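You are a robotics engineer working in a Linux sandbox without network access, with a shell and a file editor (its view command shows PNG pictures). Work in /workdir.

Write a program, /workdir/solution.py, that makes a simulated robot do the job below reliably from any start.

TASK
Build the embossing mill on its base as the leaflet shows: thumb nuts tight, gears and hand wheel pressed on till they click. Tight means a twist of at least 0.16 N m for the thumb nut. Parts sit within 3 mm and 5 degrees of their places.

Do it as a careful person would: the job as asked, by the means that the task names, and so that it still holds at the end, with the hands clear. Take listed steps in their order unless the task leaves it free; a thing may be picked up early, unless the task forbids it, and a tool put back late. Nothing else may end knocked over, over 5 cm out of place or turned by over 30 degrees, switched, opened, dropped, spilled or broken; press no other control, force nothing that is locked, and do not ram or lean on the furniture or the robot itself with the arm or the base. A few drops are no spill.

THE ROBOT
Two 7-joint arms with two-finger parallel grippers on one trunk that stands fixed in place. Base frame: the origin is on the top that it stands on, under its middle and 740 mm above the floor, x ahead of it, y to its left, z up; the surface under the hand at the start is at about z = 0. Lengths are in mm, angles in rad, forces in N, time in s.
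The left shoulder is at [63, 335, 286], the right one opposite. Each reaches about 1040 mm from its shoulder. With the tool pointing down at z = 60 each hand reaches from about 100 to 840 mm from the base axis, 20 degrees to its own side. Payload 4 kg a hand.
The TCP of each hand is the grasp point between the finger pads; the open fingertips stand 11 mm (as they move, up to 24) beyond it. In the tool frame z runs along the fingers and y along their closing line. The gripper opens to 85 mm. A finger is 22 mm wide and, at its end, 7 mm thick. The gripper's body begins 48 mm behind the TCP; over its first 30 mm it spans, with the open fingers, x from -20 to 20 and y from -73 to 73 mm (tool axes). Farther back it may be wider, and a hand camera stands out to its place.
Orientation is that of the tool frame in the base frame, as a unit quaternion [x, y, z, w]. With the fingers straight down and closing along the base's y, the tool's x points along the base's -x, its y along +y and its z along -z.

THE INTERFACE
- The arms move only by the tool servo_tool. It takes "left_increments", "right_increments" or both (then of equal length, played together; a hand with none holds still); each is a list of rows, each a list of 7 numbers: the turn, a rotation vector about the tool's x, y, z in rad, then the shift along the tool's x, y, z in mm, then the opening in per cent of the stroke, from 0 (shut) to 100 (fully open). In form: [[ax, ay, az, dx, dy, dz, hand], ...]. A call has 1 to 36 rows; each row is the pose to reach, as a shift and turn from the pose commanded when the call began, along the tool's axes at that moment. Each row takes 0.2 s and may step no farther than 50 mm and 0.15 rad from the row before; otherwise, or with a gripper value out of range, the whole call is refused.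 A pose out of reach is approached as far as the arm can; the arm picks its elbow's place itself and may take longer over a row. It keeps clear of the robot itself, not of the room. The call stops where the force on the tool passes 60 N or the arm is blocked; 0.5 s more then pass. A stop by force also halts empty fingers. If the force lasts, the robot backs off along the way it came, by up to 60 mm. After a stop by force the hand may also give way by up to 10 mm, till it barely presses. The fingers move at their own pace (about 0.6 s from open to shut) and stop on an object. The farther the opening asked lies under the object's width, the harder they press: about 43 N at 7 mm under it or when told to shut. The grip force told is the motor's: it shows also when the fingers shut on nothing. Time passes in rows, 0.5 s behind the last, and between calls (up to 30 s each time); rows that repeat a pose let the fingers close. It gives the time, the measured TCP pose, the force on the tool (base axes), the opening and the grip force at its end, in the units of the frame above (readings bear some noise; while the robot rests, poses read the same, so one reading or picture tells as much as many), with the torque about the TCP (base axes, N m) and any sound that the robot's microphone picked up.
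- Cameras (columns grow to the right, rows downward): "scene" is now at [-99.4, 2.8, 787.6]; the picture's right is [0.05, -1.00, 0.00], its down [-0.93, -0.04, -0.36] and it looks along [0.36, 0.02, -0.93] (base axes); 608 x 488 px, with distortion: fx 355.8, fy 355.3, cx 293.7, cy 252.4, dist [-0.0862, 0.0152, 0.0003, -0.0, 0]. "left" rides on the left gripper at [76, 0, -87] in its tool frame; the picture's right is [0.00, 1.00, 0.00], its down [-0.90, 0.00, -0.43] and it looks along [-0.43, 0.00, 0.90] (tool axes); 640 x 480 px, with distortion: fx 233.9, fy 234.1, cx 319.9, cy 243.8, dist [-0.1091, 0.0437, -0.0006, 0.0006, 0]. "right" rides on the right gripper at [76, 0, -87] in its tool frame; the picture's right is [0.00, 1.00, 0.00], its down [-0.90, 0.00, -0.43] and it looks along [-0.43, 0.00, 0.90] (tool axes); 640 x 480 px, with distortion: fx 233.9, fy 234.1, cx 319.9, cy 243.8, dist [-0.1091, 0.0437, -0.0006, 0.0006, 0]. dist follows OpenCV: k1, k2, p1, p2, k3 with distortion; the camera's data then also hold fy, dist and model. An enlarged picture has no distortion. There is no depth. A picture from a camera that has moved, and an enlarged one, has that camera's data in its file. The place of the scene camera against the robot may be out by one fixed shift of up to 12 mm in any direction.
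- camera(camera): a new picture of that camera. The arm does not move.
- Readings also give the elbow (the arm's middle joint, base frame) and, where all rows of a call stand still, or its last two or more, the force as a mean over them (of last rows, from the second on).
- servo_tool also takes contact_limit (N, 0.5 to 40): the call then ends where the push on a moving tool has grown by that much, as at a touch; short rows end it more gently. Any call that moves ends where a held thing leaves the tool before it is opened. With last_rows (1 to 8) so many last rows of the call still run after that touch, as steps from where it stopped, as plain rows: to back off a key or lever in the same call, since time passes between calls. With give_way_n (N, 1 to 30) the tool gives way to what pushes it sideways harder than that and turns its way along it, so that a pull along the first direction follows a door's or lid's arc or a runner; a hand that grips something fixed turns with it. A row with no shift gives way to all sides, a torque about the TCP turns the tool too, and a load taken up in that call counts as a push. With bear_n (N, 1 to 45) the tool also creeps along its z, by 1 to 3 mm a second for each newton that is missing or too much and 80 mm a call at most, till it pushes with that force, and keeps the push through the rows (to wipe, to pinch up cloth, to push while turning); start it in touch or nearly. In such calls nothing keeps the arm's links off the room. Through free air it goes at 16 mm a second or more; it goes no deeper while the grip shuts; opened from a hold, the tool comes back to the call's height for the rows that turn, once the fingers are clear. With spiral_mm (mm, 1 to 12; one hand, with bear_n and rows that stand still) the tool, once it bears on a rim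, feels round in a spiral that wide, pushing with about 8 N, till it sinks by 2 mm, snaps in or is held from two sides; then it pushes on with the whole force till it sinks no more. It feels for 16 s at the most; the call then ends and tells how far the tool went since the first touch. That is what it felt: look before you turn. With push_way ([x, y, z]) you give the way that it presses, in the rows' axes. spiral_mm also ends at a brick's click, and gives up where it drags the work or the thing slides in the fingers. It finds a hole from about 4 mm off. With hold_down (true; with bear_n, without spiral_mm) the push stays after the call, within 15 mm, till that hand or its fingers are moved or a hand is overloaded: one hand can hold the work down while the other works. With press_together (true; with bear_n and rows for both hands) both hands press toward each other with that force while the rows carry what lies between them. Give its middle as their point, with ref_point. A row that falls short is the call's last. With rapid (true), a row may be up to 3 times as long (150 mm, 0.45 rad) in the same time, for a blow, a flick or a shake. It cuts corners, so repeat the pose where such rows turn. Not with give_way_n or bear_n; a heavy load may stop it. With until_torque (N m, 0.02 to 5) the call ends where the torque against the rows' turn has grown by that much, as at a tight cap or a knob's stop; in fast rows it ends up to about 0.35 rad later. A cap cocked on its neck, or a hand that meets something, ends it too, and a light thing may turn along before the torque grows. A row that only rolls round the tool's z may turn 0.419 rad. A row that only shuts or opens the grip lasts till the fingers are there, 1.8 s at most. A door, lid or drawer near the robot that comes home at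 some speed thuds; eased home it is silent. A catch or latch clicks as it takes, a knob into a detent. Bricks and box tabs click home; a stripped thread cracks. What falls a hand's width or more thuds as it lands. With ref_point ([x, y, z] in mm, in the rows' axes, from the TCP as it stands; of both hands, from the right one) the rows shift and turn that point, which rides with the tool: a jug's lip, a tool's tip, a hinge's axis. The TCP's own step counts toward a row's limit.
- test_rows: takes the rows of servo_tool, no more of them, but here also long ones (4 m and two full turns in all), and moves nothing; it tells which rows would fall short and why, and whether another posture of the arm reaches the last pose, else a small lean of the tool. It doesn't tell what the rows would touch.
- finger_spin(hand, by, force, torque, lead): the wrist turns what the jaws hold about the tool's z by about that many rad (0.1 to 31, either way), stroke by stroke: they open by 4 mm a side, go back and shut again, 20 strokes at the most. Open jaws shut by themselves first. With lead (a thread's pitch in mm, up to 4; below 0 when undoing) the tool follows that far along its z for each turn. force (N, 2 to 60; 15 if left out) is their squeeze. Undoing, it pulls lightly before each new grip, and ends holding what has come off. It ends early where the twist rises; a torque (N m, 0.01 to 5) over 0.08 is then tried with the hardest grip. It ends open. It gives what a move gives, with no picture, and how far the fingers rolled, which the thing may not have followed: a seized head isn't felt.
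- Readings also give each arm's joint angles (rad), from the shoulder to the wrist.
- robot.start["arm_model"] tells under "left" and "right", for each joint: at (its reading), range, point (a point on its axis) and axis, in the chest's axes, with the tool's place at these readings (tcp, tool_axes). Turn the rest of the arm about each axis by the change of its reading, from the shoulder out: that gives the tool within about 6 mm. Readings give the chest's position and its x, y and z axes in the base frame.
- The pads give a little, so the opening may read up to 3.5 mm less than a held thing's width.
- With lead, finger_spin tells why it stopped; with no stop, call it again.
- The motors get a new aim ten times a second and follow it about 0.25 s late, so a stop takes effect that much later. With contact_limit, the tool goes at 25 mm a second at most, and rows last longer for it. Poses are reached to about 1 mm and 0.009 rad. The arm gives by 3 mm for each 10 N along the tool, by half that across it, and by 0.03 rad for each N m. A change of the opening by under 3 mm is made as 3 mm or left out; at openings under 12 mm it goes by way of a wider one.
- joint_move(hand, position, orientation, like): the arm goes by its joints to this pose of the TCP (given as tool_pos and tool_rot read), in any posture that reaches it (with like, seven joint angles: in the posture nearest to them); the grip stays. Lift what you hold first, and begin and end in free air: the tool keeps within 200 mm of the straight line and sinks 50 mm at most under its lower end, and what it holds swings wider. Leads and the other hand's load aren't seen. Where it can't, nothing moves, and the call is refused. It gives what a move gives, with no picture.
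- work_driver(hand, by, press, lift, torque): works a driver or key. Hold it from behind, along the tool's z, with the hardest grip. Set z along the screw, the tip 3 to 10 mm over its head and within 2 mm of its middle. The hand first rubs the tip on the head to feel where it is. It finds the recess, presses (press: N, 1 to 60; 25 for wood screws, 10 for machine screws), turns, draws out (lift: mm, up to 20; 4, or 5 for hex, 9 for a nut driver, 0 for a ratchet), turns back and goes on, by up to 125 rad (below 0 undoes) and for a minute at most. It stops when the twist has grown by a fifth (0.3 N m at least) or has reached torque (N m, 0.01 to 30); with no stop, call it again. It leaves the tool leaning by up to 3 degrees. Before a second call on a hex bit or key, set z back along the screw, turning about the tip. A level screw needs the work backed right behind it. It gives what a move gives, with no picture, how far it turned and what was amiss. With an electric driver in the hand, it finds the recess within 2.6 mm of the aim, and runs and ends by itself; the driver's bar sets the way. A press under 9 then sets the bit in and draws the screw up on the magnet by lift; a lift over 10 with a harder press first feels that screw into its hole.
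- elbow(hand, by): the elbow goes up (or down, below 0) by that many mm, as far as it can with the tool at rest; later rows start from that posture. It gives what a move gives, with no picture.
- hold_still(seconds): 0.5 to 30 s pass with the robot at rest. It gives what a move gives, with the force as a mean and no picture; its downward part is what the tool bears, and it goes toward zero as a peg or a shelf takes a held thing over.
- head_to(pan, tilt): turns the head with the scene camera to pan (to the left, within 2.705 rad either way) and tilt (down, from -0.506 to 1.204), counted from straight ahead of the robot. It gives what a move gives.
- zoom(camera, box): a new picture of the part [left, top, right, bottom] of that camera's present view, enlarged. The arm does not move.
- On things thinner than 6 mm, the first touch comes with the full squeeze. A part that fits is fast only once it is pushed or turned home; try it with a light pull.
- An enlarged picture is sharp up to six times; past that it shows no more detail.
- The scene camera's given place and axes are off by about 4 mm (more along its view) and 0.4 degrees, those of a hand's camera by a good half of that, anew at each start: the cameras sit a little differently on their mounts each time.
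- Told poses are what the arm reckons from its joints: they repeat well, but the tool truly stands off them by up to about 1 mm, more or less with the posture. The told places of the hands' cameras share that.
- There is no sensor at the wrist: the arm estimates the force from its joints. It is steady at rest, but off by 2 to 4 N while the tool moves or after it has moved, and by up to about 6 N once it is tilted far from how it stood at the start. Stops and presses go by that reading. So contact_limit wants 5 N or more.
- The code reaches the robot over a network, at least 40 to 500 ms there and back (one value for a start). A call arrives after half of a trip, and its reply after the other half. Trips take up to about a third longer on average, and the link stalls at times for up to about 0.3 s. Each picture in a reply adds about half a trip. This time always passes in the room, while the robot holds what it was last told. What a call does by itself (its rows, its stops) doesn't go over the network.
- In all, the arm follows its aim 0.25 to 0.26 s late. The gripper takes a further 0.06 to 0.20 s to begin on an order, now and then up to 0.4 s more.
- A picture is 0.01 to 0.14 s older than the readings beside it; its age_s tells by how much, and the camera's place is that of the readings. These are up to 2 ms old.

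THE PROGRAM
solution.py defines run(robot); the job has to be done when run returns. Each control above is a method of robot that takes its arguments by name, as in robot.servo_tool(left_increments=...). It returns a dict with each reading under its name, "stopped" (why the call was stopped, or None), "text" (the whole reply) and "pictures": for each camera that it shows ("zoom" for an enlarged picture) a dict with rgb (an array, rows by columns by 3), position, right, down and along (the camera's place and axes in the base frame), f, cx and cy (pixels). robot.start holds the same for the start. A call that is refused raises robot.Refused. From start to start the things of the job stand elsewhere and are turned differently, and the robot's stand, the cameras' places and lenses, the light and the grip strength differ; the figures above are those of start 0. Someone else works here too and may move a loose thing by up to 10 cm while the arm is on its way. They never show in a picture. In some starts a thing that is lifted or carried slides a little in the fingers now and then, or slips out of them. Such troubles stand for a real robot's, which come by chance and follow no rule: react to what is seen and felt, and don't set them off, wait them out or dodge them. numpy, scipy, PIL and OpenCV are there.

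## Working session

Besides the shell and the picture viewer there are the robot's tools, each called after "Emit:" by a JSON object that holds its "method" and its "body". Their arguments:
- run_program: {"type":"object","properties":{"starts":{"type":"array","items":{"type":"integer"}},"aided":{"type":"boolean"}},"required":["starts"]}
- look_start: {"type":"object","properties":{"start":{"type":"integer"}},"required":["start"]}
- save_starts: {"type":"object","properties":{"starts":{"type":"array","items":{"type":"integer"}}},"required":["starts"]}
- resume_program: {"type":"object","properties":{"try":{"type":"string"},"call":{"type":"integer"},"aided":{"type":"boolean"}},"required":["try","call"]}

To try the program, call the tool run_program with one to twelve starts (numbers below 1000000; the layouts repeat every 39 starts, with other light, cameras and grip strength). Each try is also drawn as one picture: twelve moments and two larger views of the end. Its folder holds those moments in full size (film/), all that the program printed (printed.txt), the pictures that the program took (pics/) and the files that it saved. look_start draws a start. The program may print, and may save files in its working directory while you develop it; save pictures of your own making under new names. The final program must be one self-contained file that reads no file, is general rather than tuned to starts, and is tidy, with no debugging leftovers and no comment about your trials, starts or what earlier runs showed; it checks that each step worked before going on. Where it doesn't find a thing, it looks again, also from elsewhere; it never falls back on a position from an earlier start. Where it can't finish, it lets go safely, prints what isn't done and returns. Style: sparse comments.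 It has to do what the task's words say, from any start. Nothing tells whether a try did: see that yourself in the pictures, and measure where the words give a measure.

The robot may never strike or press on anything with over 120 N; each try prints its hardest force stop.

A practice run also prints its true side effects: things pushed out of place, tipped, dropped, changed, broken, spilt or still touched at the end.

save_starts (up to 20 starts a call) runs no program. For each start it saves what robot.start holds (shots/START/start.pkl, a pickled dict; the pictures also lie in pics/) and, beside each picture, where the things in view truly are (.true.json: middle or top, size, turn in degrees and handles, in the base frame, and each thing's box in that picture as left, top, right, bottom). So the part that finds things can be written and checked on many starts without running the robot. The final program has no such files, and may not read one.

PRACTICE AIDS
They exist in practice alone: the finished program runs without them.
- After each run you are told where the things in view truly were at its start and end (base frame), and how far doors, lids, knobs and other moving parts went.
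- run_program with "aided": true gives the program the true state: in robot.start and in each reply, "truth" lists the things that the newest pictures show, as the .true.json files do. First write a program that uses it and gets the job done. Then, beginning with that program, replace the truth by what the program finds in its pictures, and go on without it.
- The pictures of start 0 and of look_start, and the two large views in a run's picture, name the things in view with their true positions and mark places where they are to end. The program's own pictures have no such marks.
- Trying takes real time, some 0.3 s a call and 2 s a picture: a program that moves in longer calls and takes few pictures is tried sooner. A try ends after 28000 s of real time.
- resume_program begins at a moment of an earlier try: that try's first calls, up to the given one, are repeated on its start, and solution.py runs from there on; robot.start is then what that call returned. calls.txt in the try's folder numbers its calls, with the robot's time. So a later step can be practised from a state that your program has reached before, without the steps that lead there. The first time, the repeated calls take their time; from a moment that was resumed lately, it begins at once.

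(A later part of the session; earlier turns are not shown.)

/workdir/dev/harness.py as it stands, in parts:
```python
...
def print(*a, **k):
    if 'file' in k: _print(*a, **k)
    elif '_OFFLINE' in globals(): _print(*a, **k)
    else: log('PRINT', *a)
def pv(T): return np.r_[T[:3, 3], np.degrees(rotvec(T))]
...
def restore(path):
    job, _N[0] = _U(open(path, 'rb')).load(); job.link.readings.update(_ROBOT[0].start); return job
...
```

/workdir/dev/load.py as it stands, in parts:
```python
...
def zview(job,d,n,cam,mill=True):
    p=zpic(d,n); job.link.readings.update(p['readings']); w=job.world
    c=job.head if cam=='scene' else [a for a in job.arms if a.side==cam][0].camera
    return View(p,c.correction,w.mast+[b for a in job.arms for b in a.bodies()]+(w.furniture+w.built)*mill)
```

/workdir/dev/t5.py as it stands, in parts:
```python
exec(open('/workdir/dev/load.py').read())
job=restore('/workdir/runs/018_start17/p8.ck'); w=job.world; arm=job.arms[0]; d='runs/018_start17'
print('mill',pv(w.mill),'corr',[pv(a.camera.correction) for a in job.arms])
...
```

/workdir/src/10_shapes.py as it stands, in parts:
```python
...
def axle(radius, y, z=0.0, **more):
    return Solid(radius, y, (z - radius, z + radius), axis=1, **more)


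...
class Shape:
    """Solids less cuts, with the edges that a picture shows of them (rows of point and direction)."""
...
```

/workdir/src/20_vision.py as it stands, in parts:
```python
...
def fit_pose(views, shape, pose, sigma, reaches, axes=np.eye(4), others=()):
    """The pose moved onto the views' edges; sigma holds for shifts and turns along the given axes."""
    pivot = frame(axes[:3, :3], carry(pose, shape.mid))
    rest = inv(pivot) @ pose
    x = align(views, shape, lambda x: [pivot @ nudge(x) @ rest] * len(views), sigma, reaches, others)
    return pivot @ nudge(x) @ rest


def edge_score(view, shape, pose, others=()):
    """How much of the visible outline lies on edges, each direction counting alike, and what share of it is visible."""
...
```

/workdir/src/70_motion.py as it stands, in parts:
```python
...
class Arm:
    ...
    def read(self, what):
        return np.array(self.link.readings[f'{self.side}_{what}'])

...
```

View /workdir/view/a.jpg

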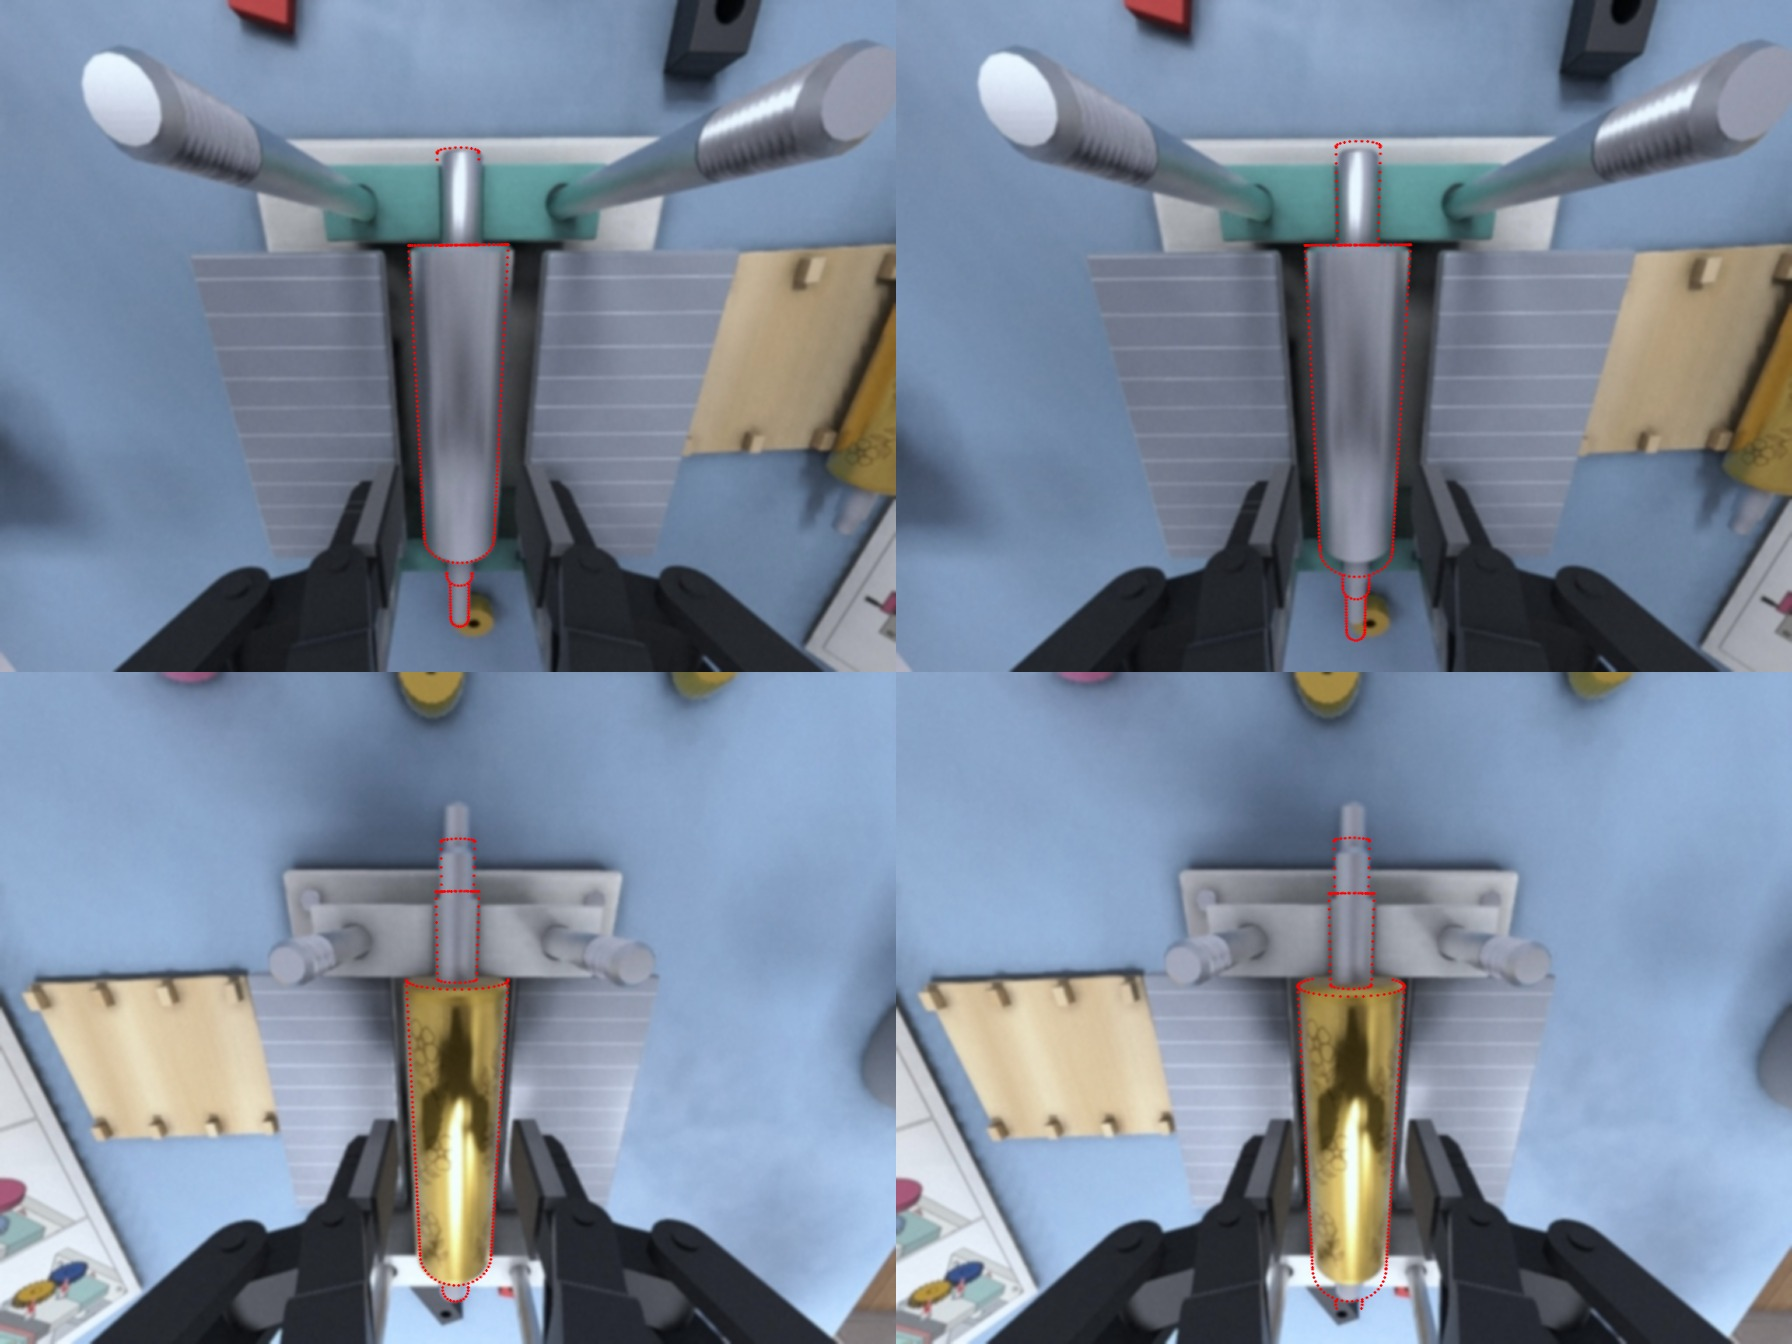

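```bash
cd /workdir; grep -h "sight_load\|gap 3[01]" runs/012*/log.txt runs/018*/log.txt | cut -c1-150 | tail -22; cat > dev/t7.py <<'EOF'
exec(open('/workdir/dev/load.py').read())
ims=[]
for d,ck,n in (('runs/012_start17','p5',116),('runs/018_start17','p8',180)):
    job=restore(f'{d}/{ck}.ck'); w=job.world; arm=[a for a in job.arms if not a.parked][0]
    v=zview(job,d,n,arm.side,False); thing=[t for t in w.things if t.seat is not None and 'roller' in t.kind.name]; thing=max(thing,key=lambda t:t.seat[2,3])
    kind=thing.kind; others=[b for b in w.built if b[1] is not thing.pose]; seat=w.mill@thing.seat; best=[]
    for r in (15,15.5,15.8,16,16.3,16.6):
      for L in (58.5,59,59.5):
        sh=Shape([axle(r,L)]+kind.shape.solids[1:])
        pose = fit_pose([v], sh, thing.pose, [1, 1, 2, 0.002, 0.002, 0.01], [2.5, 2, 1.5, 1, 0.6], seat, others)
        print(r,L,np.round(edge_score(v,sh,pose,others)[0],2),pv(inv(thing.pose)@pose))
    ims.append(cv2.resize(v.image[:,200:440,::-1].astype(np.uint8),None,fx=2.5,fy=2.5,interpolation=cv2.INTER_CUBIC))
cv2.imwrite('view/a.jpg',np.hstack(ims),[1,92])
EOF
OMP_NUM_THREADS=1 python3 dev/t7.py
```

```text
[64 143s r151] sight_load 0.84 moved [-1.13  0.15 -0.8 ] [ 0.12 -0.61  0.12]
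[78 227s r280] sight_load 0.88 moved [-0.    0.42 -0.11] [ 0.51 -0.16  0.23]
[89 246s r306] sight_load 0.82 moved [1.16 0.21 1.02] [ 0.11 -1.28  0.06]
[95 252s r316] sight_load 0.81 moved [-0.27 -0.01 -0.25] [ 0.07 -1.43  0.04]
[108 293s r372] servo_tool left 1 {'contact_limit': 40} [432.2, 0.6, 39.5] gap 31.2 F [1.1, -1.4, 2.2]  
[109 297s r376] servo_tool left 13 {} [296.6, -3.7, 102.2] gap 31.2 F [1.3, 0.3, -1.9]  
[110 297s r377] sight_load 0.61 moved [-0.59 -0.25 -2.1 ] [-0.   -0.04 -0.26]
[112 298s r379] servo_tool left 2 {} [296.6, -4.9, 96.1] gap 31.2 F [-0.4, 0.0, -1.8]  
[113 299s r380] servo_tool left 2 {'contact_limit': 8} [296.8, -4.6, 91.3] gap 31.2 F [1.3, 0.1, -0.9]  
[171 432s r135] servo_tool left 1 {'contact_limit': 40} [502.5, 11.2, 35.8] gap 31.2 F [0.4, -0.4, 2.3] err [ 0.2  0.2  0.3  0.3 -0.3 -0.1]  
[172 435s r140] servo_tool left 13 {} [296.7, 5.3, 134.5] gap 31.2 F [1.9, 0.6, -2.4] err [-0.2  0.9  0.3  0.3  0.1 -0.4]  
[173 435s r141] sight_load 0.51 moved [-0.89  0.15 -3.27] [-0.   -1.28  0.21]
[175 437s r145] servo_tool left 2 {} [296.9, 2.9, 124.1] gap 31.2 F [1.0, -0.5, -2.5] err [-0.3  0.3 -0.3  0.3  0.3 -0.4]  
[176 439s r149] servo_tool left 5 {'contact_limit': 8} [297.5, 3.2, 107.6] gap 31.2 F [0.2, -0.3, 3.0] err [ 0.3  0.7  1.3  1.  -0.2 -0.4]  
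[177 440s r152] servo_tool left 1 {'contact_limit': 15} [297.4, 3.2, 107.3] gap 31.2 F [0.1, 0.1, 6.3] err [ 0.2  0.7  2.6  1.  -0.2 -0.4]  
[187 458s r183] sight_load 0.86 moved [-0.96 -0.29 -0.67] [-0.04 -0.22 -0.2 ]
[209 496s r241] sight_load 0.86 moved [ 0.82 -0.13 -0.54] [-0.04 -0.4   0.04]
[224 528s r309] sight_load 0.91 moved [-0.95 -1.26 -0.88] [-0.07 -1.12 -0.12]
[241 570s r491] sight_load 0.93 moved [ 0.04 -0.85  0.28] [-0.04 -0.43 -0.12]
[249 582s r518] servo_tool right 18 {} [526.4, -366.9, 123.0] gap 30.4 F [-0.7, -1.5, 0.0] err [-1.6 -0.8 -4.5 -0.3  0.4 -0.4]  
[251 583s r521] servo_tool right 2 {} [528.7, -365.3, 40.6] gap 30.4 F [-0.1, -0.3, 1.7] err [-1.8 -1.3 -3.8 -0.1  0.3 -0.3]  
[252 584s r522] servo_tool right 1 {'contact_limit': 9} [527.8, -365.2, 35.7] gap 30.4 F [-1.3, -0.9, 1.2] err [-2.4 -1.2 -4.9  0.   0.4 -0.3]  
15 58.5 0.48 [-0.99  0.07  1.11 -0.02 -0.    0.24]
15 59 0.54 [-0.93 -0.39  0.43 -0.   -0.    0.26]
15 59.5 0.46 [-0.94  0.43  0.54 -0.01 -0.    0.4 ]
15.5 58.5 0.55 [-0.58  0.05  0.61 -0.02 -0.    0.16]
15.5 59 0.61 [-0.66 -0.39 -0.14 -0.01 -0.    0.2 ]
15.5 59.5 0.52 [-0.65  0.44  0.07 -0.01 -0.    0.26]
15.8 58.5 0.58 [-0.34  0.06  0.36 -0.01 -0.    0.12]
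15.8 59 0.64 [-0.43 -0.39 -0.51 -0.01 -0.    0.14]
15.8 59.5 0.54 [-0.39  0.5  -0.13  0.01  0.    0.12]
16 58.5 0.6 [-0.14  0.09  0.24 -0.   -0.    0.03]
16 59 0.67 [-0.23 -0.39 -0.72  0.   -0.    0.1 ]
16 59.5 0.57 [-0.19  0.52 -0.31  0.02  0.    0.07]
16.3 58.5 0.65 [ 0.06  0.08 -0.17  0.   -0.   -0.08]
16.3 59 0.72 [ 0.06 -0.38 -0.92  0.02 -0.   -0.05]
16.3 59.5 0.62 [ 0.05  0.54 -0.53  0.03 -0.   -0.06]
16.6 58.5 0.67 [ 0.1  -0.3  -1.19 -0.01  0.   -0.09]
16.6 59 0.73 [ 0.11 -0.4  -1.52 -0.03  0.   -0.09]
16.6 59.5 0.69 [ 0.11 -0.86 -2.23 -0.01  0.   -0.09]
15 58.5 0.41 [-0.7  -0.98  1.22  0.    0.    0.64]
15 59 0.42 [-0.71 -0.42  0.68 -0.01 -0.    0.78]
15 59.5 0.47 [ 0.47  0.49 -0.95  0.02  0.   -0.01]
15.5 58.5 0.49 [-0.5  -0.86  0.25  0.02 -0.   -0.1 ]
15.5 59 0.46 [-0.65 -0.26 -0.25  0.01  0.    0.23]
15.5 59.5 0.45 [-0.69  0.18 -0.55 -0.02 -0.    0.28]
15.8 58.5 0.48 [-0.16 -1.05  0.42 -0.02 -0.    0.31]
15.8 59 0.44 [-0.19 -0.51  0.   -0.03 -0.    0.45]
15.8 59.5 0.48 [ 0.36 -0.68  3.77  0.02  0.    0.18]
16 58.5 0.47 [ 0.33 -1.46  2.3   0.01  0.    0.18]
16 59 0.47 [ 0.33 -0.89  2.4   0.03  0.    0.18]
16 59.5 0.51 [ 0.33 -0.47  2.38  0.01  0.    0.17]
16.3 58.5 0.56 [0.29 1.22 0.53 0.02 0.   0.18]
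16.3 59 0.53 [ 0.29 -0.62  0.14 -0.03 -0.    0.17]
16.3 59.5 0.54 [ 0.29 -0.23  0.32 -0.03 -0.    0.18]
16.6 58.5 0.65 [ 0.26  1.17 -1.81 -0.    0.    0.14]
16.6 59 0.6 [ 0.26 -0.35 -1.62 -0.01 -0.    0.17]
16.6 59.5 0.58 [ 0.25  0.14 -1.93 -0.03 -0.    0.14]
```

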